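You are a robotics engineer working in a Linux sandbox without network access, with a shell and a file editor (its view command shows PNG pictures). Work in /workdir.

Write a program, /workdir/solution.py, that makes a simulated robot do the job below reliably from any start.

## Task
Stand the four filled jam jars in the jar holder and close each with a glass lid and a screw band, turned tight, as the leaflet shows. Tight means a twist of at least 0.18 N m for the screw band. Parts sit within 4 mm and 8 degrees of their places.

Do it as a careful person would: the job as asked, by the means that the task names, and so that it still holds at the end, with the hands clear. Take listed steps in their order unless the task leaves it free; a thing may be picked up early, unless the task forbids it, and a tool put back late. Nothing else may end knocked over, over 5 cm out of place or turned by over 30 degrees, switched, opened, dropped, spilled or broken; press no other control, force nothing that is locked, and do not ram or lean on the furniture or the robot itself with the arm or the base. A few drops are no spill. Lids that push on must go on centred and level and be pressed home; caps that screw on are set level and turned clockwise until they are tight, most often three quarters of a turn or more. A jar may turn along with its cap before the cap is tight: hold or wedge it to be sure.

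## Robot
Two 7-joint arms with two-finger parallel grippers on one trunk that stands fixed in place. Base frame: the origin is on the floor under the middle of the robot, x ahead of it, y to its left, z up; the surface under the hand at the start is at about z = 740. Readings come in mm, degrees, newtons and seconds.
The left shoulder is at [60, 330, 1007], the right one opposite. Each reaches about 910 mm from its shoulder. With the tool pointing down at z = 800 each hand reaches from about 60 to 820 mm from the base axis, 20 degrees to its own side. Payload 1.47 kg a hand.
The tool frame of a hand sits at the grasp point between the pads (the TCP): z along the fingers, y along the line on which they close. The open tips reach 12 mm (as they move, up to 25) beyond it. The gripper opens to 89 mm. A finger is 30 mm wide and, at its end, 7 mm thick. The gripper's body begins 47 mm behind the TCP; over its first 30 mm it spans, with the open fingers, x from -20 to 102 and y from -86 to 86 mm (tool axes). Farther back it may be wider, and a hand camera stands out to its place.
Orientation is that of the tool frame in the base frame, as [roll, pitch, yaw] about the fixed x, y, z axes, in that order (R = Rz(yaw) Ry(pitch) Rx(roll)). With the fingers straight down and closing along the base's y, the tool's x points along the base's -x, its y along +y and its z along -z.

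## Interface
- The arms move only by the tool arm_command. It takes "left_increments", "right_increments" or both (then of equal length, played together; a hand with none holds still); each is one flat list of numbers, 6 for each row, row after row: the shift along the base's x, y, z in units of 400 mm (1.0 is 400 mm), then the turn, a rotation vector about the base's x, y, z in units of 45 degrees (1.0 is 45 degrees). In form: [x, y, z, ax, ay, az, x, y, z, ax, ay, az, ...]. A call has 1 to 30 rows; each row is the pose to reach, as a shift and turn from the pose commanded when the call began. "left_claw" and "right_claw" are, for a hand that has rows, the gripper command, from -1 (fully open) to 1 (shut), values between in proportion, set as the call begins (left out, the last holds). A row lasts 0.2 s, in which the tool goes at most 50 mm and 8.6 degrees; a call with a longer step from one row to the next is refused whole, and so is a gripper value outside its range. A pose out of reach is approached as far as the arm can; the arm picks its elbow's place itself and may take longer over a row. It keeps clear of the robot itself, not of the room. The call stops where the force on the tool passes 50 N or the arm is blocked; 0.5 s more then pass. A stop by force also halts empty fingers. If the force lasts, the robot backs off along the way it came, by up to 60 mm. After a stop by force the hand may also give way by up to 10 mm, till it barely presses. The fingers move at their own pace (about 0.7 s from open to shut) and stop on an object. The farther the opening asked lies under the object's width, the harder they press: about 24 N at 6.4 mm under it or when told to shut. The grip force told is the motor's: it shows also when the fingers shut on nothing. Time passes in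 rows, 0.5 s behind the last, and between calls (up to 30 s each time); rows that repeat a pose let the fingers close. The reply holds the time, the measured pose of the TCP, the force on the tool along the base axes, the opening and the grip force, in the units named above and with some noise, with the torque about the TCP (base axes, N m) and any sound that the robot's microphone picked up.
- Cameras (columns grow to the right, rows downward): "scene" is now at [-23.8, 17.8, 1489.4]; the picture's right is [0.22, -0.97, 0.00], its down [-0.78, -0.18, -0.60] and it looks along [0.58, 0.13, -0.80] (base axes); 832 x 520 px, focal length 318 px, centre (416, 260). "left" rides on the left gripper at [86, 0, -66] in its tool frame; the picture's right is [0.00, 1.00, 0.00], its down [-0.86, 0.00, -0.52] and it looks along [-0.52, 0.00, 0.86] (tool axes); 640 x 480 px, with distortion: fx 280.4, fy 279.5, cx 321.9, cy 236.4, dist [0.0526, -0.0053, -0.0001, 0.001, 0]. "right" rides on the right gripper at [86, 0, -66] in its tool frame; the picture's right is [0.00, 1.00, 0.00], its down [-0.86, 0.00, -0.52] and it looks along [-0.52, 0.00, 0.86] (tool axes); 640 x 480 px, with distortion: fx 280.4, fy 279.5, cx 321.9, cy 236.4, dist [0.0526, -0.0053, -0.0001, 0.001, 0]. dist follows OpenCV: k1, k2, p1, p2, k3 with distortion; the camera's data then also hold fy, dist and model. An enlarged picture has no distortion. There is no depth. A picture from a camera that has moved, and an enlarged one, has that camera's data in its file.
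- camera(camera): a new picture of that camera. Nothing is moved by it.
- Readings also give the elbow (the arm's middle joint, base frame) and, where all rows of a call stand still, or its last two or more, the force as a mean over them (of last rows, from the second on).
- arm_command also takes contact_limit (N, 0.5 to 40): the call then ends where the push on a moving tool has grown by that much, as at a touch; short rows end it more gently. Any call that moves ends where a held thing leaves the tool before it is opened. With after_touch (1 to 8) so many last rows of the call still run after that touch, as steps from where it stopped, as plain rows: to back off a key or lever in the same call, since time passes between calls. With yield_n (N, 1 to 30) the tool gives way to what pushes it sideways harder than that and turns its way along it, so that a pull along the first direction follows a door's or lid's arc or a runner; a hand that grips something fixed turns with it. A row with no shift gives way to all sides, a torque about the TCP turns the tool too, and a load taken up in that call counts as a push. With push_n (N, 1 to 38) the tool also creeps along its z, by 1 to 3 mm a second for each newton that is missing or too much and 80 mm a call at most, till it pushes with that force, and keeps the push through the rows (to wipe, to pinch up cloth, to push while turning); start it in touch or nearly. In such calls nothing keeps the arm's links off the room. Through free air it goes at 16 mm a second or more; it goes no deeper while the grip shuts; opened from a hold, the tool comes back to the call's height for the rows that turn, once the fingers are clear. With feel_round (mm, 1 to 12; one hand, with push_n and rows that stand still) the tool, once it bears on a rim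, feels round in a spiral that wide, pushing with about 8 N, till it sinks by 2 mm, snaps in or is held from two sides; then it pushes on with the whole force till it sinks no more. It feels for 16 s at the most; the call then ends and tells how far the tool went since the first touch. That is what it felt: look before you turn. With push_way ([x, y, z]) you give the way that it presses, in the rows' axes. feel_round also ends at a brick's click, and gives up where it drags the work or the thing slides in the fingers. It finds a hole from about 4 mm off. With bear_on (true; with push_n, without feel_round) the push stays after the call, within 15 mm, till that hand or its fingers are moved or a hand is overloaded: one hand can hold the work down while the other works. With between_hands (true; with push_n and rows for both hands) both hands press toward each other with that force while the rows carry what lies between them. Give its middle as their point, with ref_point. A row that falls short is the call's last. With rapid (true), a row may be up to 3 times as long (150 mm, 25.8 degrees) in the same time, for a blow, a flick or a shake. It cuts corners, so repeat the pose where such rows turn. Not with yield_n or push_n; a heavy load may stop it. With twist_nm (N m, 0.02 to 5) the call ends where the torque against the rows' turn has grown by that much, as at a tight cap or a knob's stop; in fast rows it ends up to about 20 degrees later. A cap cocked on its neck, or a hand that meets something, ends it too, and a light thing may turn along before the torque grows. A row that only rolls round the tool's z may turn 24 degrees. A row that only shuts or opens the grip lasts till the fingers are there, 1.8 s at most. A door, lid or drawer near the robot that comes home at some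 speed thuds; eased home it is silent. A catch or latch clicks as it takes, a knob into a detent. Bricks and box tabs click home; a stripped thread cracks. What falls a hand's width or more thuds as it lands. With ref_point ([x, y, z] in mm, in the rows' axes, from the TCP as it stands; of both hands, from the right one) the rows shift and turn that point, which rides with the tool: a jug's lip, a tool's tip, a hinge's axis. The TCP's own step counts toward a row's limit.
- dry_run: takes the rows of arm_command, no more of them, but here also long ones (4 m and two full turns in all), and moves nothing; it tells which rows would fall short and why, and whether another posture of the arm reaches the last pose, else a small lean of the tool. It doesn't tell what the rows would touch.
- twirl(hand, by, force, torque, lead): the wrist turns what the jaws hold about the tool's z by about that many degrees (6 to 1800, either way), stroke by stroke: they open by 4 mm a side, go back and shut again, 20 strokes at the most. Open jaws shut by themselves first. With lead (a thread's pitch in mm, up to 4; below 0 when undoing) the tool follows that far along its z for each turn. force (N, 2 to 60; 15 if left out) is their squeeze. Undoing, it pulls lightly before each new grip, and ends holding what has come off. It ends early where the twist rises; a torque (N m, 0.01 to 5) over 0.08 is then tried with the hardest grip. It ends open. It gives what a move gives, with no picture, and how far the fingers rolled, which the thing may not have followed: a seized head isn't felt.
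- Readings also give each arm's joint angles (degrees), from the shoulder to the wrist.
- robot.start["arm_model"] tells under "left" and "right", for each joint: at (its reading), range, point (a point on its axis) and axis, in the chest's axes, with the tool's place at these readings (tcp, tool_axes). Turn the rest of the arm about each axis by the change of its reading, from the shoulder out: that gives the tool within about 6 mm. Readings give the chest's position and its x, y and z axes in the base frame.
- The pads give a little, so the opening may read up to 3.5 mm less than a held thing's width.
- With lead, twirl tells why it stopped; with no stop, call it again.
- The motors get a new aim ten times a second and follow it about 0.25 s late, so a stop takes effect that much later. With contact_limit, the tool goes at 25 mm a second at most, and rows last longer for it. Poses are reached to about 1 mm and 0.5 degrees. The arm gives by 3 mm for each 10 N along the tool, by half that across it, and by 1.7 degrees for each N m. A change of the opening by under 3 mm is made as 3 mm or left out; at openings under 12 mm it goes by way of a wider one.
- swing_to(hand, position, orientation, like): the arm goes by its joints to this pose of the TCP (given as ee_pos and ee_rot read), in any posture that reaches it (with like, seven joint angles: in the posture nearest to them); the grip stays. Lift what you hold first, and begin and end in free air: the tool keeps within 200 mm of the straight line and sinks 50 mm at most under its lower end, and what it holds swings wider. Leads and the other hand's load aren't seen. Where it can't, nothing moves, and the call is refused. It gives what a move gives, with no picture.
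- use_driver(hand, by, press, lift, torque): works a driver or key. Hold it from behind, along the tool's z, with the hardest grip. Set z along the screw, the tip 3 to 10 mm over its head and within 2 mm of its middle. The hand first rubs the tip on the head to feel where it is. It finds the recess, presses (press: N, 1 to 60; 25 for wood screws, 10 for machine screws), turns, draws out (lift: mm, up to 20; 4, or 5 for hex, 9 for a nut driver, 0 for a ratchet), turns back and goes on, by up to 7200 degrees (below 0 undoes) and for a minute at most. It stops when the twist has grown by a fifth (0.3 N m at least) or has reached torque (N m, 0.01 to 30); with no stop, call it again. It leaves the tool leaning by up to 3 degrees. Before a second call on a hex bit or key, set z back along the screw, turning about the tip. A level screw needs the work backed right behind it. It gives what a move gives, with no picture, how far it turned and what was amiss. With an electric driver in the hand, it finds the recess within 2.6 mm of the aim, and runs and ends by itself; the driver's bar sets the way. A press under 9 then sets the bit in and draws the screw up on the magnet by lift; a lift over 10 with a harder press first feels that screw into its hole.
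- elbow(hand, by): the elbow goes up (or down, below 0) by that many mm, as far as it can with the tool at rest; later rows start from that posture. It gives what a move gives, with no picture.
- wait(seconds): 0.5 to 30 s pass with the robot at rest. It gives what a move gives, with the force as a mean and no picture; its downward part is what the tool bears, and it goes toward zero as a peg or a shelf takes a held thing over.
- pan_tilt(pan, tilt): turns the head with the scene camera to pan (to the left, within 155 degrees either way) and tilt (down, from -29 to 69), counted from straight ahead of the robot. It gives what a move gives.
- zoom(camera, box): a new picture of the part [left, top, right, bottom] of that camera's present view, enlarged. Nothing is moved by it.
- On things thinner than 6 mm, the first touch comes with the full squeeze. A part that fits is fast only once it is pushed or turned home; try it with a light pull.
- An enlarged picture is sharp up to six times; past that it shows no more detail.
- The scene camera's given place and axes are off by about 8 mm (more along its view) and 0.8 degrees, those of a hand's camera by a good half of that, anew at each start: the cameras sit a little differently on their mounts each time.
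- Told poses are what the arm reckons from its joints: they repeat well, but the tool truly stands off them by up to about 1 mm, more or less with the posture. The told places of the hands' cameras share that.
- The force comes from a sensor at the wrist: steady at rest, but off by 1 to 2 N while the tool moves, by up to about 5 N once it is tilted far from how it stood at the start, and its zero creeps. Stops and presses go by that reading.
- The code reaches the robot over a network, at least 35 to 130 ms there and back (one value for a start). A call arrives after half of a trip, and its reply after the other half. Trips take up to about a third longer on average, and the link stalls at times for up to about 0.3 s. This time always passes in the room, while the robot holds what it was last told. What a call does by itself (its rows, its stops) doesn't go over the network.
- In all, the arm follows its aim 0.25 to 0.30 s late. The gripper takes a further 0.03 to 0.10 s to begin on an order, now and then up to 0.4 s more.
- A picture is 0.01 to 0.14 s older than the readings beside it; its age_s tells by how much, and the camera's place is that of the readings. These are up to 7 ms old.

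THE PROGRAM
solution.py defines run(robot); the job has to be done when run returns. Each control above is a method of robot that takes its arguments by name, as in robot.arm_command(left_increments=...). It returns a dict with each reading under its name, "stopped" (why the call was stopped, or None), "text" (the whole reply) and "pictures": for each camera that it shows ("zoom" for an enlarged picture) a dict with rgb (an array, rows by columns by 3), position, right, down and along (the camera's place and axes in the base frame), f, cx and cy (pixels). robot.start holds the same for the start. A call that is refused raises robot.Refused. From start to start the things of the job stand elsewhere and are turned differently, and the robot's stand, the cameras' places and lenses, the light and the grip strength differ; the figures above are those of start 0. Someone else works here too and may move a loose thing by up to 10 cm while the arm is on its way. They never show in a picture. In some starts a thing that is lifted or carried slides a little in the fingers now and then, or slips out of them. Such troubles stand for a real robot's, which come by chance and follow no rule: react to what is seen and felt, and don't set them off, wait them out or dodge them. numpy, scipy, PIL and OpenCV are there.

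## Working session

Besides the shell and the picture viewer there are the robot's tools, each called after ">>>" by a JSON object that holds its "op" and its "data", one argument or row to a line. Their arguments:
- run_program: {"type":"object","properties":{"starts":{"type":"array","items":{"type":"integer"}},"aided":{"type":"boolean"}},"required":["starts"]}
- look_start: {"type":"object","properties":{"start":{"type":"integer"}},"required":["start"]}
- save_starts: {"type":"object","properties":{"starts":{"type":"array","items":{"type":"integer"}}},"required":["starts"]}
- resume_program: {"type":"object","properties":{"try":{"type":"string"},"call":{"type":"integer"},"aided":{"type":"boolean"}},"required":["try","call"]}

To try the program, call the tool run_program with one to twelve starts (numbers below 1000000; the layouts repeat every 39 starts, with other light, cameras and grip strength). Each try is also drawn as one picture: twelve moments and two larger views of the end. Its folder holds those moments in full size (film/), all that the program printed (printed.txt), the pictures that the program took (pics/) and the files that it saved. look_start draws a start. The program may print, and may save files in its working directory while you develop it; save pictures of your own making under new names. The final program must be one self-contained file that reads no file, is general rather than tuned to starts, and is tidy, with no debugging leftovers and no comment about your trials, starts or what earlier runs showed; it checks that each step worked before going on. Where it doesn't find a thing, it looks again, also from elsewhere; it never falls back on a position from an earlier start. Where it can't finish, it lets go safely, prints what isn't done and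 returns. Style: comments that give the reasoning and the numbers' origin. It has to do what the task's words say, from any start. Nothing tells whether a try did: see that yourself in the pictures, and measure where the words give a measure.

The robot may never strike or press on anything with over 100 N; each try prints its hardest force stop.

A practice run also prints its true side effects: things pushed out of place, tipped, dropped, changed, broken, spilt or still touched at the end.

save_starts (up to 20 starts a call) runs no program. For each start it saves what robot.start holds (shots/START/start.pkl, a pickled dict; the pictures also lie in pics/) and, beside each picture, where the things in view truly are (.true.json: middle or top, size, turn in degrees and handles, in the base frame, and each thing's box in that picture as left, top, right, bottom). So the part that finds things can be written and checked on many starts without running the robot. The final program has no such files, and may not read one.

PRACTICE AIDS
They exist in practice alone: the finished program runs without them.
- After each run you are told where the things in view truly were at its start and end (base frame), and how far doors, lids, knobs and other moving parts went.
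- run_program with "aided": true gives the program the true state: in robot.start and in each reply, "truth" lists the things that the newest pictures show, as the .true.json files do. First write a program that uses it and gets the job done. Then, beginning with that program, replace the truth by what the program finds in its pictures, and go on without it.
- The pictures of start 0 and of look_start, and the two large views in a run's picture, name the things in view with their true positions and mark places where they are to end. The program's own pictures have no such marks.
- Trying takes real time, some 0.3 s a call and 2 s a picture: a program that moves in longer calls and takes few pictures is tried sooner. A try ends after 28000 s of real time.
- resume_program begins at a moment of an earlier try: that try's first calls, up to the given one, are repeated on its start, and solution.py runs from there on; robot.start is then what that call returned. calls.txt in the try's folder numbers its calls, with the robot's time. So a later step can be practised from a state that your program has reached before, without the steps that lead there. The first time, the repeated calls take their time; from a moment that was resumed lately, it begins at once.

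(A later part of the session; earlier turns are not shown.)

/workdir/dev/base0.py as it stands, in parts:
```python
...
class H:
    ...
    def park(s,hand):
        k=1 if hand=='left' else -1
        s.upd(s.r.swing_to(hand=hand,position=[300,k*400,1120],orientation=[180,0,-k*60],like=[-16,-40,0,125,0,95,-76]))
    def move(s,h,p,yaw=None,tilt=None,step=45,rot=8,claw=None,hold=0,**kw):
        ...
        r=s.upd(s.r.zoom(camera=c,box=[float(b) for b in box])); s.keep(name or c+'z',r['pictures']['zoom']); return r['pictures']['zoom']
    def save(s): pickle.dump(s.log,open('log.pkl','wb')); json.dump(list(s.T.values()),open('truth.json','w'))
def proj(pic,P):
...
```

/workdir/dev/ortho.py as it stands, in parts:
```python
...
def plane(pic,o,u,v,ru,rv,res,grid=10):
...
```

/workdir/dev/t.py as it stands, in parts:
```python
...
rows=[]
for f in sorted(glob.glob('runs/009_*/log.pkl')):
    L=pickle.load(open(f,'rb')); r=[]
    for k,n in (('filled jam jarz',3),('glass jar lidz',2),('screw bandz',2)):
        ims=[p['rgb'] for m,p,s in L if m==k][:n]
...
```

View /workdir/out/g.png

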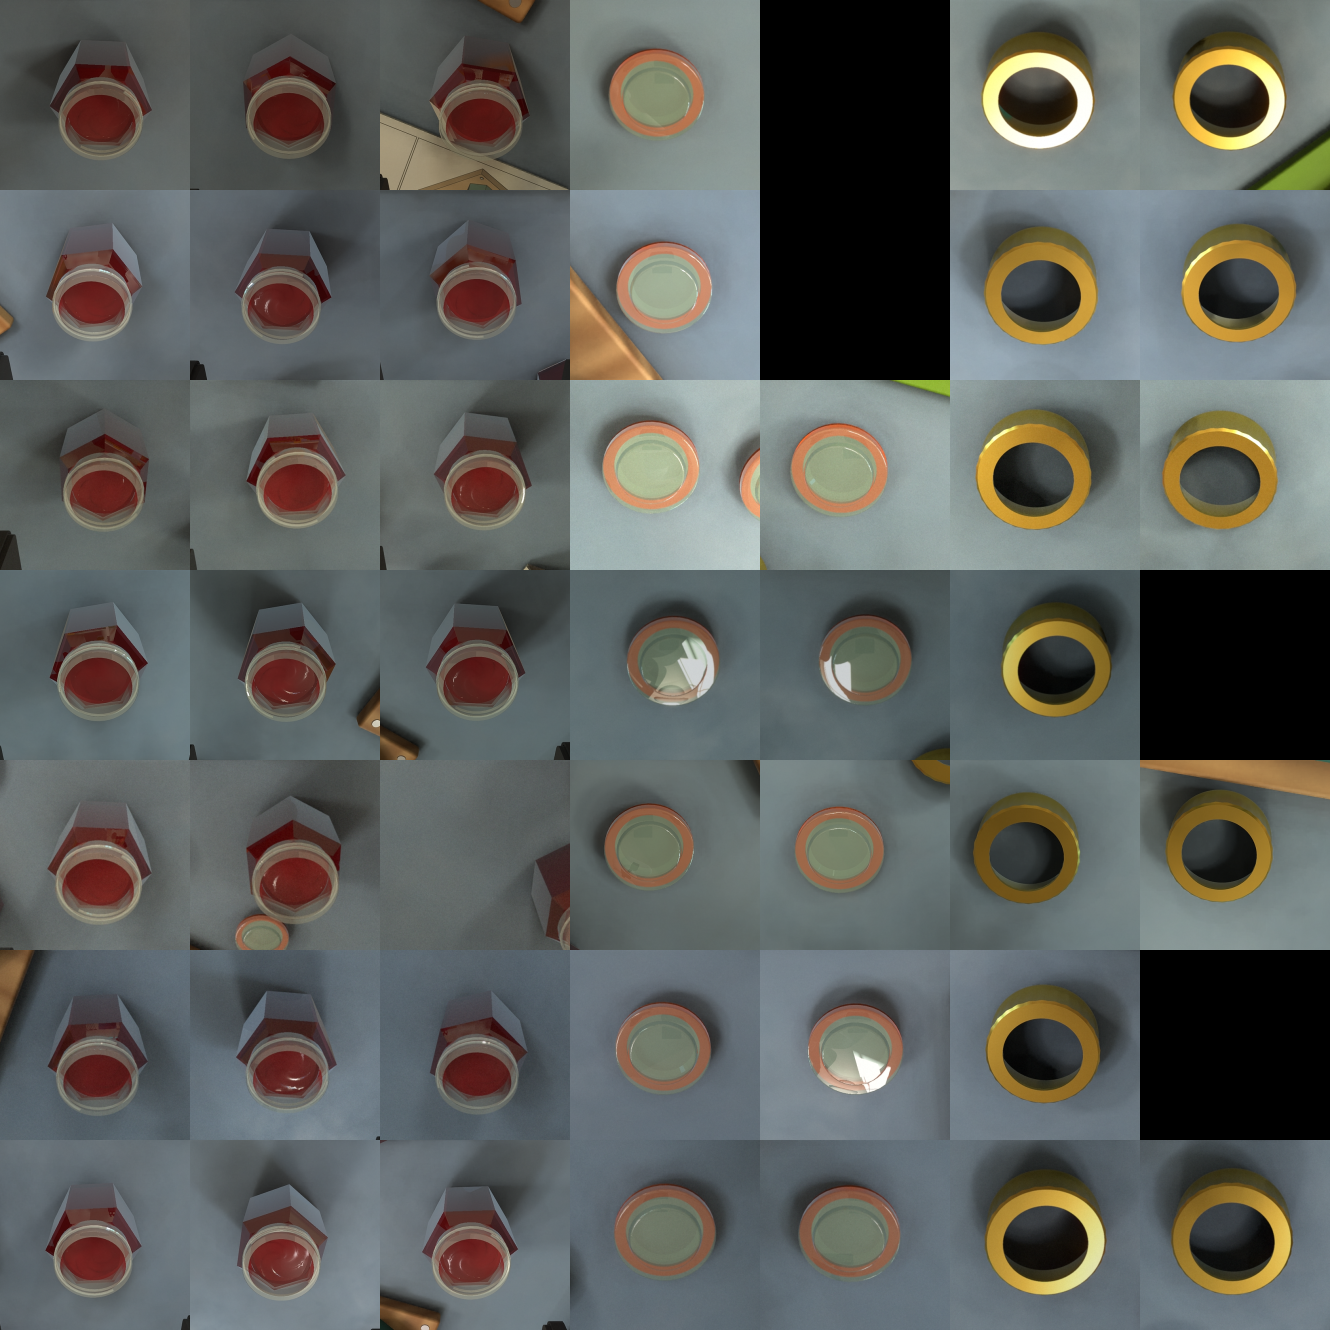

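```bash
cd /workdir; mkdir -p src; cat > src/a_head.py <<'EOF'
"""Stand four jam jars in their holder, lay a glass lid on each and screw a band down on it.

The head camera maps the table. Each hand camera is then calibrated on the holder, and every
grasp and every placing is aimed by fitting the part's known edges to a close picture. A part
is measured again while it is held, because it may have slid. All lengths are mm, all angles
degrees, all places in the base frame.
"""
import itertools
import math
from dataclasses import dataclass, replace

import cv2
import numpy as np
from scipy import ndimage
from scipy.optimize import least_squares
from scipy.spatial.transform import Rotation

TABLE = 740.0  # height of the work surface, as given for this robot
UP = np.array([0.0, 0.0, 1.0])

# The holder, measured in pictures: a board with four hexagonal sockets whose flats face its x.
BOARD_HALF, BOARD_TOP = 96.0, 12.0
SOCKET_PITCH, SOCKET_OUTER, SOCKET_INNER, SOCKET_WALL = 92.0, 33.0, 27.0, 18.0
SOCKET_OFFSETS = np.array([[x, y, 0] for x in (-0.5, 0.5) for y in (-0.5, 0.5)]) * SOCKET_PITCH


def wrap(angle, period=360.0):
    """The same angle within half a period of zero."""
    return (angle + period / 2) % period - period / 2


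def turn(axis, angle):
    return Rotation.from_euler(axis, angle, degrees=True).as_matrix()


def direction(angle):
    """Level unit vectors at these bearings."""
    a = np.radians(angle)
    return np.stack([np.cos(a), np.sin(a), np.zeros_like(a)], axis=-1)


def apart(a, b):
    """Level distance of two places."""
    return math.hypot(a[0] - b[0], a[1] - b[1])


EOF
cat > src/b_vision.py <<'EOF'
# ---------------------------------------------------------------------------------------------
# Pictures
# ---------------------------------------------------------------------------------------------

class View:
    """A picture and its camera. `mount` corrects the told camera: shift and turn in its own axes."""

    def __init__(self, picture, mount=np.zeros(6)):
        self.picture = picture
        axes = np.array([picture['right'], picture['down'], picture['along']], float)
        self.origin = np.array(picture['position'], float) + mount[:3] @ axes
        self.axes = Rotation.from_rotvec(mount[3:], degrees=True).as_matrix().T @ axes
        self.height, self.width = picture['rgb'].shape[:2]

    def project(self, points):
        """Pixel coordinates (array indices) of points; those behind the camera land far outside."""
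        pic = self.picture
        local = (np.asarray(points) - self.origin) @ self.axes.T
        depth = np.maximum(local[..., 2], 1e-3)
        x, y = np.clip(local[..., 0] / depth, -2.5, 2.5), np.clip(local[..., 1] / depth, -2.5, 2.5)
        if pic.get('dist') is not None:
            k1, k2, p1, p2, k3 = pic['dist']
            r2 = x * x + y * y
            radial = 1 + r2 * (k1 + r2 * (k2 + r2 * k3))
            x, y = (x * radial + 2 * p1 * x * y + p2 * (r2 + 2 * x * x),
                    y * radial + 2 * p2 * x * y + p1 * (r2 + 2 * y * y))
        return np.stack([pic['cx'] + pic['f'] * x, pic['cy'] + pic.get('fy', pic['f']) * y], -1) - 0.5

    def scale(self, points):
        """Pixels per mm at these points."""
        return self.picture['f'] / np.maximum((np.asarray(points) - self.origin) @ self.axes[2], 1.0)

    def inside(self, pixels, border=0):
        return ((pixels >= border) & (pixels <= np.array([self.width, self.height]) - 1 - border)).all(-1)

    def tones(self, blur=0.0):
        """Log colours: their differences don't depend on exposure. The offset quiets dark grain."""
        tones = np.log(self.picture['rgb'].astype(np.float32) + 12)
        return cv2.GaussianBlur(tones, (0, 0), blur) if blur else tones


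class Grid:
    """A rectangle of the table in square cells, indexed [x, y]."""

    def __init__(self, low, high, step):
        self.low, self.step = np.array(low[:2], float), step
        self.x, self.y = np.meshgrid(np.arange(low[0], high[0], step), np.arange(low[1], high[1], step),
                                     indexing='ij')

    def cell(self, points):
        index = np.rint((np.asarray(points)[..., :2] - self.low) / self.step).astype(int)
        return (np.clip(index[..., 0], 0, self.x.shape[0] - 1), np.clip(index[..., 1], 0, self.x.shape[1] - 1))

    def square(self, side):
        return np.ones((int(side / self.step) | 1,) * 2, np.uint8)


def from_above(views, grid, z):
    """The views laid onto the level plane at height z, as colours relative to the bare table.

    Returns redness (log R/G), yellowness (log G/B) and brightness; NaN where no view reaches.
    The table fills most of every view, so the median is its colour whatever the light.
    """
    points = np.stack([grid.x, grid.y, np.full_like(grid.x, z)], -1)
    total, count = np.zeros(points.shape, np.float32), np.zeros(grid.x.shape, np.float32)
    for view in views:
        pixels = view.project(points).astype(np.float32)
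        seen = view.inside(pixels, 1)
        if seen.any():
            blur = 0.3 * grid.step * np.median(view.scale(points[seen]))
            total[seen] += cv2.remap(view.tones(blur), pixels, None, cv2.INTER_LINEAR)[seen]
            count += seen
    tones = total / np.where(count > 0, count, np.nan)[..., None]
    planes = np.stack([tones[..., 0] - tones[..., 1], tones[..., 1] - tones[..., 2], tones.mean(-1)])
    if not count.any():
        return planes
    return planes - np.nanmedian(planes, axis=(1, 2))[:, None, None]


def around(plane, grid, radius):
    """For every cell, the plane's values at 16 points on a circle about it."""
    shifts = direction(np.arange(16) * 22.5) * radius / grid.step
    return np.stack([cv2.warpAffine(plane, np.float32([[1, 0, -s[1]], [0, 1, -s[0]]]), plane.shape[::-1],
                                    borderValue=np.nan) for s in shifts])


def most(stack):
    """The value that two thirds of the circle reach: glints and neighbours may spoil the rest."""
    return np.partition(np.nan_to_num(stack, nan=-1.0), 5, axis=0)[5]


def likeness(kind, views, grid):
    """How much each cell looks like the middle of a part of this kind; about 1 at a plain one."""
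    if kind == 'jar':  # a red patch, wider than a lid's ring, with no red round it
        red, yellow, _ = from_above(views, grid, TABLE + 48)
        red = red - np.maximum(yellow - 0.3, 0)
        core = np.fmin(most(around(red, grid, 14)), most(around(red, grid, 6)))
        return (core - np.maximum(-most(-around(red, grid, 62)), 0)) / 0.7
    if kind == 'lid':  # an orange ring round a pale middle
        red, yellow, bright = from_above(views, grid, TABLE + 8)
        ring = around(red - np.maximum(yellow - 0.55, 0), grid, 19.7)
        contrast = most(ring - np.maximum(around(red, grid, 11), around(red, grid, 31)))
        return contrast / 0.3 * (most(around(bright, grid, 7)) > -0.55)
    # A band: a golden ring round a hole, with a plain table beyond its wall.
    red, yellow, bright = from_above(views, grid, TABLE + 20)
    gold = yellow - 3 * np.maximum(-red, 0) - np.maximum(red - 0.7, 0)
    outside = most(around(gold, grid, 21.5) - np.fmax(around(gold, grid, 34), 0))
    hole = most(around(bright, grid, 21.5) - around(bright, grid, 9))
    return np.minimum(outside / 0.6, hole / 0.3)


def spot(kind, views, grid):
    """Places that look like a part of this kind, with their likeness, the best first."""
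    score = cv2.blur(likeness(kind, views, grid).astype(np.float32), (3, 3) if kind == 'jar' else (1, 1))
    peaks = np.argwhere((score > 0.3) & (score == cv2.dilate(score, grid.square(50))))
    found = []
    for i, j in sorted(peaks.tolist(), key=lambda p: -score[p[0], p[1]]):
        place = np.array([grid.x[i, j], grid.y[i, j], TABLE])
        if all(apart(place, other) > 40 for other, _ in found):
            found.append((place, float(score[i, j])))
    return found


def spot_holder(views, grid):
    """Middle and yaw of the four teal sockets, or None."""
    red, yellow, _ = from_above(views, grid, TABLE + BOARD_TOP + SOCKET_WALL / 2)
    teal = np.nan_to_num(np.clip(-red / 0.4, 0, 1) * (yellow < 0.9)).astype(np.float32)
    patch = Grid((-110, -110), (110 + grid.step, 110 + grid.step), grid.step)
    cells = np.stack([patch.x, patch.y, np.zeros_like(patch.x)], -1)
    best = (0.45, None)  # the least correlation that counts
    for yaw in range(-90, 90, 3):  # the pattern repeats after half a turn
        local = (cells @ turn('z', yaw))[:, :, None] - SOCKET_OFFSETS
        apothem = (local @ direction(np.arange(6) * 60.0).T).max(-1).min(-1)
        walls = np.exp(-((apothem - (SOCKET_INNER + SOCKET_OUTER) / 2) / 6) ** 2).astype(np.float32)
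        match = cv2.matchTemplate(teal + 0.02 * (np.indices(teal.shape).sum(0) % 2).astype(np.float32),
                                  walls, cv2.TM_CCOEFF_NORMED)
        i, j = np.unravel_index(match.argmax(), match.shape)
        if match[i, j] > best[0]:
            best = (match[i, j], (np.array([grid.x[i, j] + 110, grid.y[i, j] + 110, TABLE]), float(yaw)))
    return best[1]


# ---------------------------------------------------------------------------------------------
# Fitting known edges to pictures
# ---------------------------------------------------------------------------------------------

@dataclass
class Edges:
    """Points on a thing's edges, in its own frame (origin under its middle, z up).

    A point can be seen where one of its two `faces` (normals) looks toward the camera.
    """
    points: np.ndarray
    tangents: np.ndarray
    faces: np.ndarray

    def __add__(self, other):
        return Edges(np.vstack([self.points, other.points]), np.vstack([self.tangents, other.tangents]),
                     np.vstack([self.faces, other.faces]))

    def __getitem__(self, keep):
        return Edges(self.points[keep], self.tangents[keep], self.faces[keep])

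    def placed(self, origin, axes=np.eye(3)):
        return Edges(self.points @ axes.T + origin, self.tangents @ axes.T, self.faces @ axes.T)

    def seen_by(self, view):
        """Which points face the camera and lie in its picture."""
        sight = view.origin - self.points
        sight /= np.linalg.norm(sight, axis=1)[:, None]
        facing = np.einsum('nkc,nc->nk', self.faces, sight).max(1) > 0.03
        return facing & view.inside(view.project(self.points), 4)

    def in_picture(self, view):
        """Pixels, and unit vectors across the edges there."""
        pixels = view.project(self.points)
        along = view.project(self.points + 0.2 * self.tangents) - pixels
        return pixels, along[:, ::-1] * [1, -1] / np.maximum(np.linalg.norm(along, axis=1), 1e-9)[:, None]


def rim(points, bearings, z, side):
    """A level edge; side says when it shows: 'near' or 'far' from the camera, or 'all' round."""
    out = direction(bearings)
    normal = {'near': out, 'far': -out, 'all': 0 * out + UP}[side]
    return Edges(points + z * UP, direction(bearings + 90), np.stack([normal, normal], 1))


def circle(radius, z, side='all', count=48):
    bearings = (np.arange(count) + 0.5) * 360 / count
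    return rim(radius * direction(bearings), bearings, z, side)


def hexagon(apothem, z, side='all', first=0.0):
    """`first` is the bearing of one flat. The corners are left out."""
    bearings = np.repeat(first + np.arange(6) * 60.0, 8)
    offsets = np.tile(np.linspace(-0.45, 0.45, 8), 6)[:, None]
    return rim(apothem * (direction(bearings) + offsets * direction(bearings + 90)), bearings, z, side)


def upright_edges(radius, low, high):
    """The six standing edges of a hexagonal body with a corner toward x."""
    bearings = np.repeat(np.arange(6) * 60.0, 8)
    points = radius * direction(bearings) + np.tile(np.linspace(low, high, 8), 6)[:, None] * UP
    return Edges(points, 0 * points + UP, np.stack([direction(bearings - 30), direction(bearings + 30)], 1))


def edge_strength(view, edges, poses, blur):
    """For each pose (origin, axes), how well the picture bears the edges out: 0 to 1.

    Each point counts by its contrast across the edge, saturating, so a glint can't outvote the rest.
    """
    origin, axes = poses[len(poses) // 2]
    sigma = max(blur * float(view.scale(origin)), 0.8)
    tones = view.tones(sigma) * sigma * 2.5  # gradients then read as the height of the step
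    slope = np.stack([np.gradient(tones, axis=1), np.gradient(tones, axis=0)], -1)
    scores = []
    for origin, axes in poses:
        placed = edges.placed(origin, axes)
        placed = placed[placed.seen_by(view)]
        pixels, across = placed.in_picture(view)
        column, row = np.rint(pixels).astype(int).T
        step = np.linalg.norm(np.einsum('nck,nk->nc', slope[row, column], across), axis=1)
        scores.append((step / (step + 0.2)).sum() / max(len(step), 0.4 * len(edges.points)))
    return np.array(scores)


def trace(view, edges, reach):
    """The sharpest step within `reach` mm across each edge point: which have one, where, which way."""
    pixels, across = edges.in_picture(view)
    scale = view.scale(edges.points)
    span = np.maximum(reach * scale, 2.5)
    steps = np.linspace(-1, 1, 25)
    samples = (pixels[:, None] + across[:, None] * (steps * span[:, None])[..., None])
    tones = view.tones(max(0.2 * float(np.median(scale)), 0.8))
    profile = np.stack([ndimage.map_coordinates(tones[..., c], [samples[..., 1], samples[..., 0]],
                                                order=1, mode='nearest') for c in range(3)], -1)
    slope = np.linalg.norm(np.gradient(profile, axis=1), axis=-1) / (span / 12 / scale)[:, None]  # per mm
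    peak = (slope[:, 1:-1] >= slope[:, :-2]) & (slope[:, 1:-1] > slope[:, 2:])
    merit = peak * np.sqrt(slope[:, 1:-1]) * (1 - 0.5 * steps[1:-1] ** 2)
    n, k = np.arange(len(span)), merit.argmax(1) + 1
    left, middle, right = slope[n, k - 1], slope[n, k], slope[n, k + 1]
    offset = steps[k] + (left - right) / np.minimum(left - 2 * middle + right, -1e-9) / 24
    return peak.any(1) & (middle > 0.05), pixels + across * (offset * span)[:, None], across


def fit_edges(setup, guess, spread, reaches):
    """Adjusts the numbers in `guess` until the edges lie on the pictures.

    setup(numbers) gives a list of (view, placed edges); `spread` is how far each number may
    plausibly be off. Returns the numbers and the share of edge points that were found in place.
    """
    numbers, share = np.array(guess, float), 0.0
    for reach in reaches:
        matches, total = [], 0
        for view, edges in setup(numbers):
            index = np.flatnonzero(edges.seen_by(view))
            if len(index) < 12:
                return numbers, 0.0
            found, pixels, across = trace(view, edges[index], reach)
            matches.append((index[found], pixels[found], across[found]))
            total += len(index)

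        def misses(trial):
            return np.concatenate([((view.project(edges.points[index]) - pixels) * across).sum(1)
                                   / view.scale(edges.points[index])
                                   for (view, edges), (index, pixels, across) in zip(setup(trial), matches)])

        numbers = least_squares(lambda trial: np.r_[misses(trial), 0.2 * (trial - guess) / spread], numbers,
                                loss='cauchy', f_scale=max(reach / 4, 0.2), max_nfev=15, xtol=1e-5).x
        share = float((np.abs(misses(numbers)) < 0.4).sum()) / total
    return numbers, share


def locate(view, edges, pose_of, ranges, spread):
    """Tries every combination of `ranges` for the numbers of pose_of, then refines the best.

    The refinement may also move numbers that weren't searched. Returns numbers and share found.
    """
    trials = np.array(list(itertools.product(*ranges)), float)
    scores = edge_strength(view, edges, [pose_of(trial) for trial in trials], 0.6)
    best = (trials[0], -1.0)
    for _ in range(3):  # neighbouring edges of one part can mimic each other, so try rivals too
        start = trials[scores.argmax()]
        fit = fit_edges(lambda numbers: [(view, edges.placed(*pose_of(numbers)))], start, spread, (1.5, 1.0, 0.7))
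        best = max(best, fit, key=lambda result: result[1])
        scores[(np.abs(trials - start) <= 0.5 * np.array(spread)).all(1)] = -1
    return best


@dataclass(frozen=True)
class Kind:
    """What is known of one kind of part, from side views of it."""
    name: str
    width: float  # between the pads
    radius: float
    height: float
    edges: Edges


# The jar is a hexagonal body up to 52 with a round glass neck; its x points to a corner.
JAR = Kind('jar', 52.0, 30.0, 74.0,
           circle(20.8, 74, 'far') + circle(17.8, 74) + hexagon(26, 52, 'near', 30) + hexagon(26, 2.5, 'near', 30)
           + upright_edges(30, 6, 49))
# The lid is a glass plug 6 high, a rubber ring on it and a glass disc on top.
LID = Kind('lid', 44.0, 22.0, 15.5,
           circle(22, 6, 'near') + circle(22, 8.2) + circle(17.5, 7) + circle(22, 13.3, 'far'))
# The band is a thin tube with a flange round the hole in its top.
BAND = Kind('band', 51.5, 26.0, 20.0, circle(18, 20) + circle(25.3, 19.7) + circle(25.7, 0, 'near'))
KINDS = (JAR, LID, BAND)

SOCKET_EDGES = (hexagon(SOCKET_OUTER, BOARD_TOP, 'near') + hexagon(SOCKET_OUTER, BOARD_TOP + SOCKET_WALL, 'far')
                + hexagon(SOCKET_INNER, BOARD_TOP, 'far'))
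HOLDER_EDGES = sum((SOCKET_EDGES.placed(offset) for offset in SOCKET_OFFSETS[1:]),
                   SOCKET_EDGES.placed(SOCKET_OFFSETS[0]))


EOF
cat > dev/tv.py <<'EOF'
import pickle, glob, json, time, sys
exec(open('src/a_head.py').read()+open('src/b_vision.py').read())
NAME={'filled jam jar':'jar','glass jar lid':'lid','screw band':'band'}
G=Grid((200,-560),(1000,620),2.5)
for f in sorted(glob.glob('runs/009_*/log.pkl'))+['runs/006_start12/log.pkl']:
    L=pickle.load(open(f,'rb')); T=json.load(open(f.replace('log.pkl','truth.json')))
    V=[View(p) for n,p,s in L if n=='tile']
    t=time.time(); h=spot_holder(V,Grid((300,-400),(900,500),4)); print(f,h,round(time.time()-t,1))
    for k in ('jar','lid','band'):
        t=time.time(); S=spot(k,V,G); out=[]
        for p,sc in S:
            tt=min([x for x in T if NAME.get(x['name'])==k],key=lambda x:apart(x['centre'],p))
            d=p-tt['centre']
            out.append(f'{sc:.2f}'+(f'({d[0]:.0f},{d[1]:.0f})' if apart(p,tt['centre'])<40 else f'X[{p[0]:.0f},{p[1]:.0f}]'))
        print('  ',k,' '.join(out),round(time.time()-t,1))
EOF
python3 dev/tv.py
```

```text
runs/009_start10/log.pkl (array([558.,  98., 740.]), 0.0) 0.1
   jar 0.79X[492,-472] 0.76X[700,448] 0.74(-39,-5) 0.72X[662,182] 0.69(-38,-10) 0.51(-1,20) 0.45X[655,-468] 0.40X[605,-465] 0.39X[800,-438] 0.1
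   lid 1.25(-12,11) 1.21(-16,16) 1.20(-12,14) 1.17(-17,8) 0.41X[768,482] 0.1
   band 1.49(-10,16) 1.47(-10,12) 1.41(-12,18) 1.13(-13,12) 0.56X[892,-478] 0.32X[790,-45] 0.1
runs/009_start11/log.pkl (array([638.,  22., 740.]), 0.0) 0.1
   jar 0.87(24,-9) 0.79(-14,-18) 0.77X[568,-348] 0.72X[628,355] 0.67(-10,-18) 0.61X[558,-458] 0.53X[738,-348] 0.47X[612,-345] 0.47(28,-5) 0.1
   lid 1.12(18,-14) 1.11(24,-16) 1.10(17,-13) 1.09(16,-15) 0.32X[688,188] 0.1
   band 1.47(16,-14) 1.47(20,-16) 1.47(21,-16) 1.44(12,-16) 0.35X[970,-48] 0.1
runs/009_start15/log.pkl (array([550., -66., 740.]), 0.0) 0.1
   jar 0.88X[472,-420] 0.72X[658,232] 0.71X[665,78] 0.67X[568,120] 0.63(-4,2) 0.59X[612,-420] 0.44(-2,2) 0.1
   lid 1.18(-26,5) 1.17(-23,6) 1.14(-22,4) 1.08(-30,3) 0.32X[735,75] 0.32X[720,260] 0.1
   band 1.50(-24,-0) 1.47(-20,1) 1.47(-26,3) 1.40(-30,4) 0.33X[810,-50] 0.1
runs/009_start2/log.pkl (array([586.,  82., 740.]), 0.0) 0.1
   jar 1.08(20,2) 1.05X[525,-495] 0.72(-11,-6) 0.71X[572,-500] 0.66(-6,-20) 0.64(26,4) 0.62X[640,-498] 0.60(-12,-18) 0.53X[700,-500] 0.48X[512,-395] 0.47X[518,-288] 0.40X[848,-462] 0.35X[658,-282] 0.1
   lid 1.29(17,0) 1.26(18,-2) 1.24(14,-4) 1.23(12,-6) 0.38X[545,280] 0.34X[690,308] 0.30X[752,415] 0.1
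   band 1.49(19,-5) 1.45(22,-2) 1.44(26,-2) 1.31(22,-3) 0.54X[942,-512] 0.1
runs/009_start3/log.pkl (array([626., -22., 740.]), 0.0) 0.1
   jar 0.75(-20,-10) 0.71X[542,-490] 0.70(-30,-24) 0.67X[570,-380] 0.62(-17,-24) 0.60X[592,188] 0.60X[685,-380] 0.57(18,1) 0.46(20,1) 0.1
   lid 1.23(2,-6) 1.20(2,-7) 1.17(2,-8) 1.12(2,-5) 0.1
   band 1.49(4,-6) 1.45(1,-6) 1.41(2,-6) 0.82(1,-8) 0.36X[892,2] 0.1
runs/009_start7/log.pkl (array([622., -66., 740.]), 0.0) 0.1
   jar 0.97(13,1) 0.84X[552,-418] 0.69X[685,-418] 0.62(-29,-9) 0.61(-24,-6) 0.56(-20,-21) 0.51(14,2) 0.47(16,1) 0.1
   lid 1.20(2,-0) 1.18(2,3) 1.17(2,3) 1.14(-2,2) 0.59X[825,-72] 0.41X[602,268] 0.1
   band 1.47(-1,4) 1.46(0,4) 1.44(0,4) 1.41(-0,4) 0.32X[888,-42] 0.1
runs/009_start8/log.pkl (array([606., -22., 740.]), 0.0) 0.1
   jar 0.84(-2,-4) 0.80X[710,308] 0.75X[572,212] 0.75(-36,-8) 0.65X[552,-372] 0.58X[528,-482] 0.50X[645,-372] 0.43X[415,128] 0.42(-1,0) 0.1
   lid 1.25(-16,-3) 1.16(-20,-5) 1.09(-16,-4) 1.08(-22,-1) 0.41X[632,232] 0.35X[732,175] 0.32X[775,345] 0.1
   band 1.47(-14,-2) 1.46(-19,-2) 1.46(-16,-6) 1.41(-16,-2) 0.45X[720,-538] 0.31X[662,-538] 0.1
runs/009_start9/log.pkl (array([566.,  34., 740.]), 0.0) 0.1
   jar 0.94(8,2) 0.88(6,6) 0.67(-34,-11) 0.65(-23,-12) 0.59X[502,-325] 0.45X[485,-432] 0.35X[808,-502] 0.31X[628,-325] 0.1
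   lid 1.29(-6,1) 1.20(-6,-0) 1.18(-8,-1) 1.18(-6,-0) 0.36X[605,388] 0.1
   band 1.41(-8,0) 1.40(-8,2) 1.38(-6,0) 0.91(-2,0) 0.31X[788,-50] 0.1
runs/006_start12/log.pkl (array([546., 134., 740.]), 0.0) 0.1
   jar 0.81X[662,312] 0.71X[520,290] 0.62X[672,115] 0.60X[458,470] 0.38X[772,-385] 0.32X[472,-420] 0.1
   lid 1.24(-22,-4) 1.21(-19,5) 1.18(-32,8) 1.13(-28,7) 0.38X[512,508] 0.37X[730,125] 0.34X[720,355] 0.1
   band 1.47(-23,10) 1.43(-30,12) 1.29(-38,10) 1.25X[762,-200] 0.51X[860,-415] 0.1
```

```bash
cd /workdir; python3 - <<'EOF'
s=open('src/b_vision.py').read()
a=s.index("    if kind == 'jar':  # a red patch"); b=s.index("    if kind == 'lid':")
s=s[:a]+'''    if kind == 'jar':  # red in every slice up to the jam's surface, and bare table round about
        slices = []
        for z in (10, 28, 46, 61):
            red, yellow, _ = from_above(views, grid, TABLE + z)
            jam = np.clip((red - np.maximum(yellow - 0.3, 0)) / 0.45, 0, 1)
            slices.append(np.nan_to_num(around(jam, grid, 14)).mean(0))
        crowded = -most(-around(np.abs(red) + np.abs(yellow), grid, 50))
        # From steeply above the sides mirror the table, so the jam itself counts most.
        return np.average(slices, 0, (1, 1, 2, 3)) * (crowded < 0.6)
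'''+s[b:]
open('src/b_vision.py','w').write(s)
EOF
cat > dev/tv.py <<'EOF'
import pickle, glob, json, time, sys
exec(open('src/a_head.py').read()+open('src/b_vision.py').read())
NAME={'filled jam jar':'jar','glass jar lid':'lid','screw band':'band'}
G=Grid((200,-560),(1000,620),2.5)
def show(S,k,T,off=0):
    out=[]
    for p,sc in S:
        p=p-off
        tt=min([x for x in T if NAME.get(x['name'])==k],key=lambda x:apart(x['centre'],p))
        d=p-tt['centre']
        out.append(f'{sc:.2f}'+(f'({d[0]:.0f},{d[1]:.0f})' if apart(p,tt['centre'])<30 else f'X[{p[0]:.0f},{p[1]:.0f}]'))
    return ' '.join(out)
for f in sorted(glob.glob('runs/009_*/log.pkl'))+['runs/006_start12/log.pkl']:
    L=pickle.load(open(f,'rb')); T=json.load(open(f.replace('log.pkl','truth.json')))
    V=[View(p) for n,p,s in L if n=='tile']
    S=spot('lid',V,G)[:4]
    off=np.mean([p-min([x for x in T if NAME.get(x['name'])=='lid'],key=lambda x:apart(x['centre'],p))['centre'] for p,_ in S],0)
    print(f[5:17],show(spot('jar',V,G),'jar',T,off))
    if len(sys.argv)>1:
      for n,p,s in L:
        if n in NAME:
            c=np.array(s[('left' if NAME[n]=='jar' else 'right')+'_ee_pos'])
            print('     ',NAME[n],'|'.join(k+' '+show(spot(k,[View(p)],Grid(c-170,c+170,2)),k,T) for k in ('jar','lid','band')))
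EOF
python3 dev/tv.py; python3 dev/tv.py 1 | head -34
```

```text
009_start10/ 0.88X[704,428] 0.85(-16,-4) 0.85(-15,-12) 0.84(-14,-10) 0.75X[809,-447] 0.56X[784,213] 0.54X[839,98] 0.52X[979,-420] 0.52X[664,-485] 0.47X[809,138] 0.40X[869,-72] 0.39X[794,75] 0.38X[989,-50] 0.37X[872,0] 0.37X[989,115] 0.37X[462,155] 0.36X[989,545] 0.36X[989,378] 0.35X[464,5] 0.34X[779,-527] 0.34X[364,80] 0.34X[469,230] 0.33X[989,448] 0.33X[557,-77] 0.32X[987,275] 0.32X[677,18] 0.31X[584,5] 0.30X[774,-2]
009_start11/ 0.88(-23,-0) 0.86(-27,-4) 0.83X[614,374] 0.81(-4,3) 0.62X[874,-506] 0.54X[839,190] 0.52X[909,72] 0.45X[939,-466] 0.41X[916,-100] 0.39X[841,52] 0.38X[591,-58] 0.38X[919,-28] 0.35X[499,-43] 0.35X[496,114] 0.34X[704,34] 0.34X[879,-123] 0.33X[204,-273] 0.32X[809,-23] 0.32X[829,-118] 0.31X[221,-313] 0.31X[956,292] 0.31X[706,-126] 0.30X[219,-103] 0.30X[829,-228]
009_start15/ 0.86(-10,-11) 0.86(-10,-5) 0.84(-10,-5) 0.81(10,-2) 0.54X[800,93] 0.52X[868,-44] 0.48X[1000,-209] 0.45X[968,-542] 0.45X[1000,203] 0.42X[868,-224] 0.42X[502,563] 0.41X[955,588] 0.41X[768,571] 0.41X[842,-542] 0.41X[632,591] 0.41X[1000,558] 0.40X[865,-147] 0.40X[1000,-52] 0.39X[472,13] 0.39X[465,-139] 0.38X[1000,328] 0.35X[775,-144] 0.34X[558,-147] 0.34X[570,16] 0.34X[420,-292] 0.33X[420,-234] 0.31X[555,-337] 0.31X[1000,-317] 0.31X[1000,-382] 0.31X[1000,108]
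009_start2/l 0.88(-21,-3) 0.87X[665,370] 0.84(-14,-10) 0.82(-2,0) 0.76X[822,-462] 0.52X[860,138] 0.52X[802,238] 0.49X[952,-425] 0.45X[905,-415] 0.44X[840,90] 0.38X[888,-52] 0.38X[888,20] 0.37X[690,-495] 0.37X[458,158] 0.34X[455,5] 0.33X[530,-60] 0.33X[682,108] 0.33X[368,60] 0.33X[368,-22] 0.32X[828,-75] 0.31X[960,385] 0.31X[582,5] 0.30X[778,23]
009_start3/l 0.86X[703,244] 0.85(-15,-4) 0.83(-9,-10) 0.71(3,2) 0.55X[885,-14] 0.53X[850,156] 0.53X[923,16] 0.45X[828,-529] 0.45X[930,-511] 0.43X[973,-501] 0.42X[578,601] 0.41X[928,-159] 0.40X[828,601] 0.39X[925,601] 0.39X[925,-84] 0.38X[508,-91] 0.37X[745,584] 0.35X[705,579] 0.35X[600,69] 0.35X[600,-96] 0.35X[505,61] 0.34X[830,-84] 0.34X[508,136] 0.34X[613,121] 0.33X[823,-154] 0.32X[608,-226] 0.30X[730,131]
009_start7/l 0.85(-18,-5) 0.84(-15,-11) 0.80(-14,-16) 0.76(7,-1) 0.52X[846,103] 0.52X[899,-32] 0.45X[599,593] 0.43X[756,566] 0.41X[956,563] 0.41X[919,-540] 0.41X[929,-194] 0.40X[849,-60] 0.38X[932,-144] 0.37X[502,13] 0.37X[506,-137] 0.35X[444,10] 0.34X[372,-100] 0.34X[439,-167] 0.33X[974,178] 0.32X[886,-230] 0.32X[626,16] 0.32X[734,-137] 0.31X[652,-62] 0.31X[829,-134] 0.30X[229,426] 0.30X[229,-300]
009_start8/l 0.88(-15,-8) 0.87X[718,308] 0.85(-13,-9) 0.80(9,-3) 0.54X[886,-12] 0.53X[903,33] 0.52X[851,156] 0.48X[868,-532] 0.47X[993,-504] 0.46X[931,-507] 0.44X[828,-522] 0.42X[628,598] 0.40X[928,-157] 0.40X[961,596] 0.39X[848,598] 0.39X[923,-82] 0.39X[518,581] 0.38X[833,-82] 0.37X[766,581] 0.36X[518,-94] 0.36X[836,-154] 0.36X[726,576] 0.35X[603,-97] 0.35X[993,263] 0.34X[508,58] 0.33X[448,-114] 0.32X[573,-184] 0.32X[633,61] 0.32X[733,3]
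009_start9/l 0.85(-16,-9) 0.84(-15,-6) 0.81(12,2) 0.81(4,-1) 0.76X[806,-505] 0.54X[982,-490] 0.54X[832,105] 0.52X[786,220] 0.45X[886,-460] 0.40X[764,-60] 0.40X[982,-45] 0.39X[854,-67] 0.37X[859,8] 0.37X[469,-45] 0.36X[469,110] 0.35X[982,105] 0.35X[389,-212] 0.34X[982,378] 0.34X[982,563] 0.34X[764,5] 0.33X[669,125] 0.32X[676,8] 0.31X[584,-42] 0.31X[642,-105] 0.31X[982,273] 0.31X[582,108]
006_start12/ 0.87(-24,-17) 0.84(-14,-20) 0.84(-25,-6) 0.82(-17,-22) 0.73X[790,-384] 0.55X[813,176] 0.53X[993,-366] 0.52X[655,-424] 0.51X[785,274] 0.51X[1000,29] 0.47X[1000,194] 0.45X[1000,74] 0.41X[868,-336] 0.40X[850,-4] 0.39X[1000,534] 0.39X[973,574] 0.38X[850,74] 0.38X[988,446] 0.36X[465,199] 0.35X[768,1] 0.35X[1000,-64] 0.34X[470,49] 0.34X[385,-64] 0.34X[398,211] 0.34X[765,-464] 0.32X[538,-49] 0.32X[578,54] 0.32X[980,341] 0.31X[618,-6]
009_start10/ 0.88X[704,428] 0.85(-16,-4) 0.85(-15,-12) 0.84(-14,-10) 0.75X[809,-447] 0.56X[784,213] 0.54X[839,98] 0.52X[979,-420] 0.52X[664,-485] 0.47X[809,138] 0.40X[869,-72] 0.39X[794,75] 0.38X[989,-50] 0.37X[872,0] 0.37X[989,115] 0.37X[462,155] 0.36X[989,545] 0.36X[989,378] 0.35X[464,5] 0.34X[779,-527] 0.34X[364,80] 0.34X[469,230] 0.33X[989,448] 0.33X[557,-77] 0.32X[987,275] 0.32X[677,18] 0.31X[584,5] 0.30X[774,-2]
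      jar jar 0.90(-7,-1) 0.41X[521,258]|lid 1.12(-5,-3)|band 
      jar jar 0.88(2,5)|lid |band 
      jar jar 0.79(3,5) 0.57(1,5) 0.53X[836,84] 0.40X[640,150] 0.34X[806,252]|lid 1.03(-1,3)|band 
      jar jar 0.84(6,-5) 0.80(-6,13) 0.71(9,-9) 0.47X[795,244] 0.39X[649,188] 0.35X[531,196] 0.34X[537,280] 0.32X[591,208]|lid 0.81(3,-3)|band 
      lid jar 0.43X[409,78]|lid 1.35(2,6)|band 
      band jar |lid |band 1.42(-2,1) 1.36(-4,5) 0.56(-2,9)
      band jar 0.49X[528,-263]|lid |band 1.49(-1,2) 1.30(3,2) 0.99(1,6) 0.51X[506,-323]
      band jar 0.42X[810,-79] 0.35X[610,-73] 0.34X[626,-137] 0.33X[722,-67]|lid 1.06(4,-1)|band 0.54(1,1)
009_start11/ 0.88(-23,-0) 0.86(-27,-4) 0.83X[614,374] 0.81(-4,3) 0.62X[874,-506] 0.54X[839,190] 0.52X[909,72] 0.45X[939,-466] 0.41X[916,-100] 0.39X[841,52] 0.38X[591,-58] 0.38X[919,-28] 0.35X[499,-43] 0.35X[496,114] 0.34X[704,34] 0.34X[879,-123] 0.33X[204,-273] 0.32X[809,-23] 0.32X[829,-118] 0.31X[221,-313] 0.31X[956,292] 0.31X[706,-126] 0.30X[219,-103] 0.30X[829,-228]
      jar jar 0.83X[525,275] 0.82(-0,2) 0.31X[511,101]|lid |band 
      jar jar 0.85(1,-3) 0.84(-15,17) 0.77(-5,-2) 0.56X[458,189]|lid |band 
      jar jar 0.85(-0,1) 0.81X[653,335] 0.47(14,-17)|lid |band 
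      jar jar 0.84(-0,-0) 0.44(8,23)|lid |band 
      lid jar 0.39X[651,-106] 0.39X[515,52] 0.37X[697,-52] 0.37X[629,-54] 0.32X[631,14] 0.31X[501,-114]|lid 1.26(-2,1)|band 0.88(0,5)
      band jar 0.31X[335,-33]|lid |band 1.46(-3,0) 1.23(3,1) 0.47X[545,-21]
      band jar 0.57X[702,-311] 0.36X[710,-135]|lid 1.24(-1,0) 1.23(-1,1)|band 1.51(-1,0) 1.06(-5,0)
009_start15/ 0.86(-10,-11) 0.86(-10,-5) 0.84(-10,-5) 0.81(10,-2) 0.54X[800,93] 0.52X[868,-44] 0.48X[1000,-209] 0.45X[968,-542] 0.45X[1000,203] 0.42X[868,-224] 0.42X[502,563] 0.41X[955,588] 0.41X[768,571] 0.41X[842,-542] 0.41X[632,591] 0.41X[1000,558] 0.40X[865,-147] 0.40X[1000,-52] 0.39X[472,13] 0.39X[465,-139] 0.38X[1000,328] 0.35X[775,-144] 0.34X[558,-147] 0.34X[570,16] 0.34X[420,-292] 0.33X[420,-234] 0.31X[555,-337] 0.31X[1000,-317] 0.31X[1000,-382] 0.31X[1000,108]
      jar jar 0.85(-5,-4) 0.65(-16,6) 0.65(-8,-27) 0.63(11,-14) 0.40X[553,16] 0.35X[621,18]|lid |band 
      jar jar 0.89(-6,-1) 0.81(-18,-15) 0.46X[636,195]|lid |band 0.59X[498,7]
      jar jar 0.86(3,1) 0.78(-7,28) 0.72X[618,150] 0.51X[806,118]|lid |band 
      lid jar 0.39X[472,-241] 0.35X[472,-287]|lid 1.23(2,6) 0.92(2,6)|band 
      lid jar 0.44X[532,-433] 0.39X[598,-385] 0.37X[494,-351] 0.32X[456,-243]|lid 1.47(7,1) 1.06(7,-0)|band 0.94(3,-5)
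      band jar 0.36X[757,-307] 0.34X[583,-327]|lid 1.07(-6,-3)|band 1.54(-4,-3) 1.41(-3,-2)
      band jar 0.42X[815,-216] 0.37X[805,-358]|lid 1.39(4,-2) 1.23(7,-5)|band 1.11(2,-2) 0.89(3,-3) 0.32X[815,-182]
009_start2/l 0.88(-21,-3) 0.87X[665,370] 0.84(-14,-10) 0.82(-2,0) 0.76X[822,-462] 0.52X[860,138] 0.52X[802,238] 0.49X[952,-425] 0.45X[905,-415] 0.44X[840,90] 0.38X[888,-52] 0.38X[888,20] 0.37X[690,-495] 0.37X[458,158] 0.34X[455,5] 0.33X[530,-60] 0.33X[682,108] 0.33X[368,60] 0.33X[368,-22] 0.32X[828,-75] 0.31X[960,385] 0.31X[582,5] 0.30X[778,23]
      jar jar 0.86(-1,0) 0.80X[480,251] 0.38X[190,361] 0.33X[210,203]|lid |band 
      jar jar 0.88(-1,0) 0.77(29,5) 0.40X[520,182] 0.32X[600,198]|lid |band 
      jar jar 0.88(1,0) 0.71(1,1) 0.66(15,7) 0.46X[566,177] 0.36X[630,195] 0.36X[526,205] 0.31X[688,181]|lid |band 
      jar jar 0.87(-0,0)|lid |band 
      lid jar 0.45X[405,59] 0.39X[403,5] 0.32X[473,25]|lid 1.43(5,-2) 0.88(3,2)|band 
      lid jar 0.39X[566,-41] 0.30X[492,-187]|lid 1.12(5,4)|band 1.40(1,7) 0.88(-7,5) 0.77(9,10) 0.45X[524,13]
      lid jar 0.75X[344,206] 0.72X[490,206] 0.54X[398,-18] 0.40X[402,38] 0.31X[474,110] 0.30X[254,160]|lid 1.43(-4,1) 1.30(-4,-3)|band 
      band jar 0.32X[525,-64]|lid 1.32(0,2)|band 1.41(2,4) 0.96(-6,6)Exception ignored on flushing sys.stdout:
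BrokenPipeError: [Errno 32] Broken pipe
```

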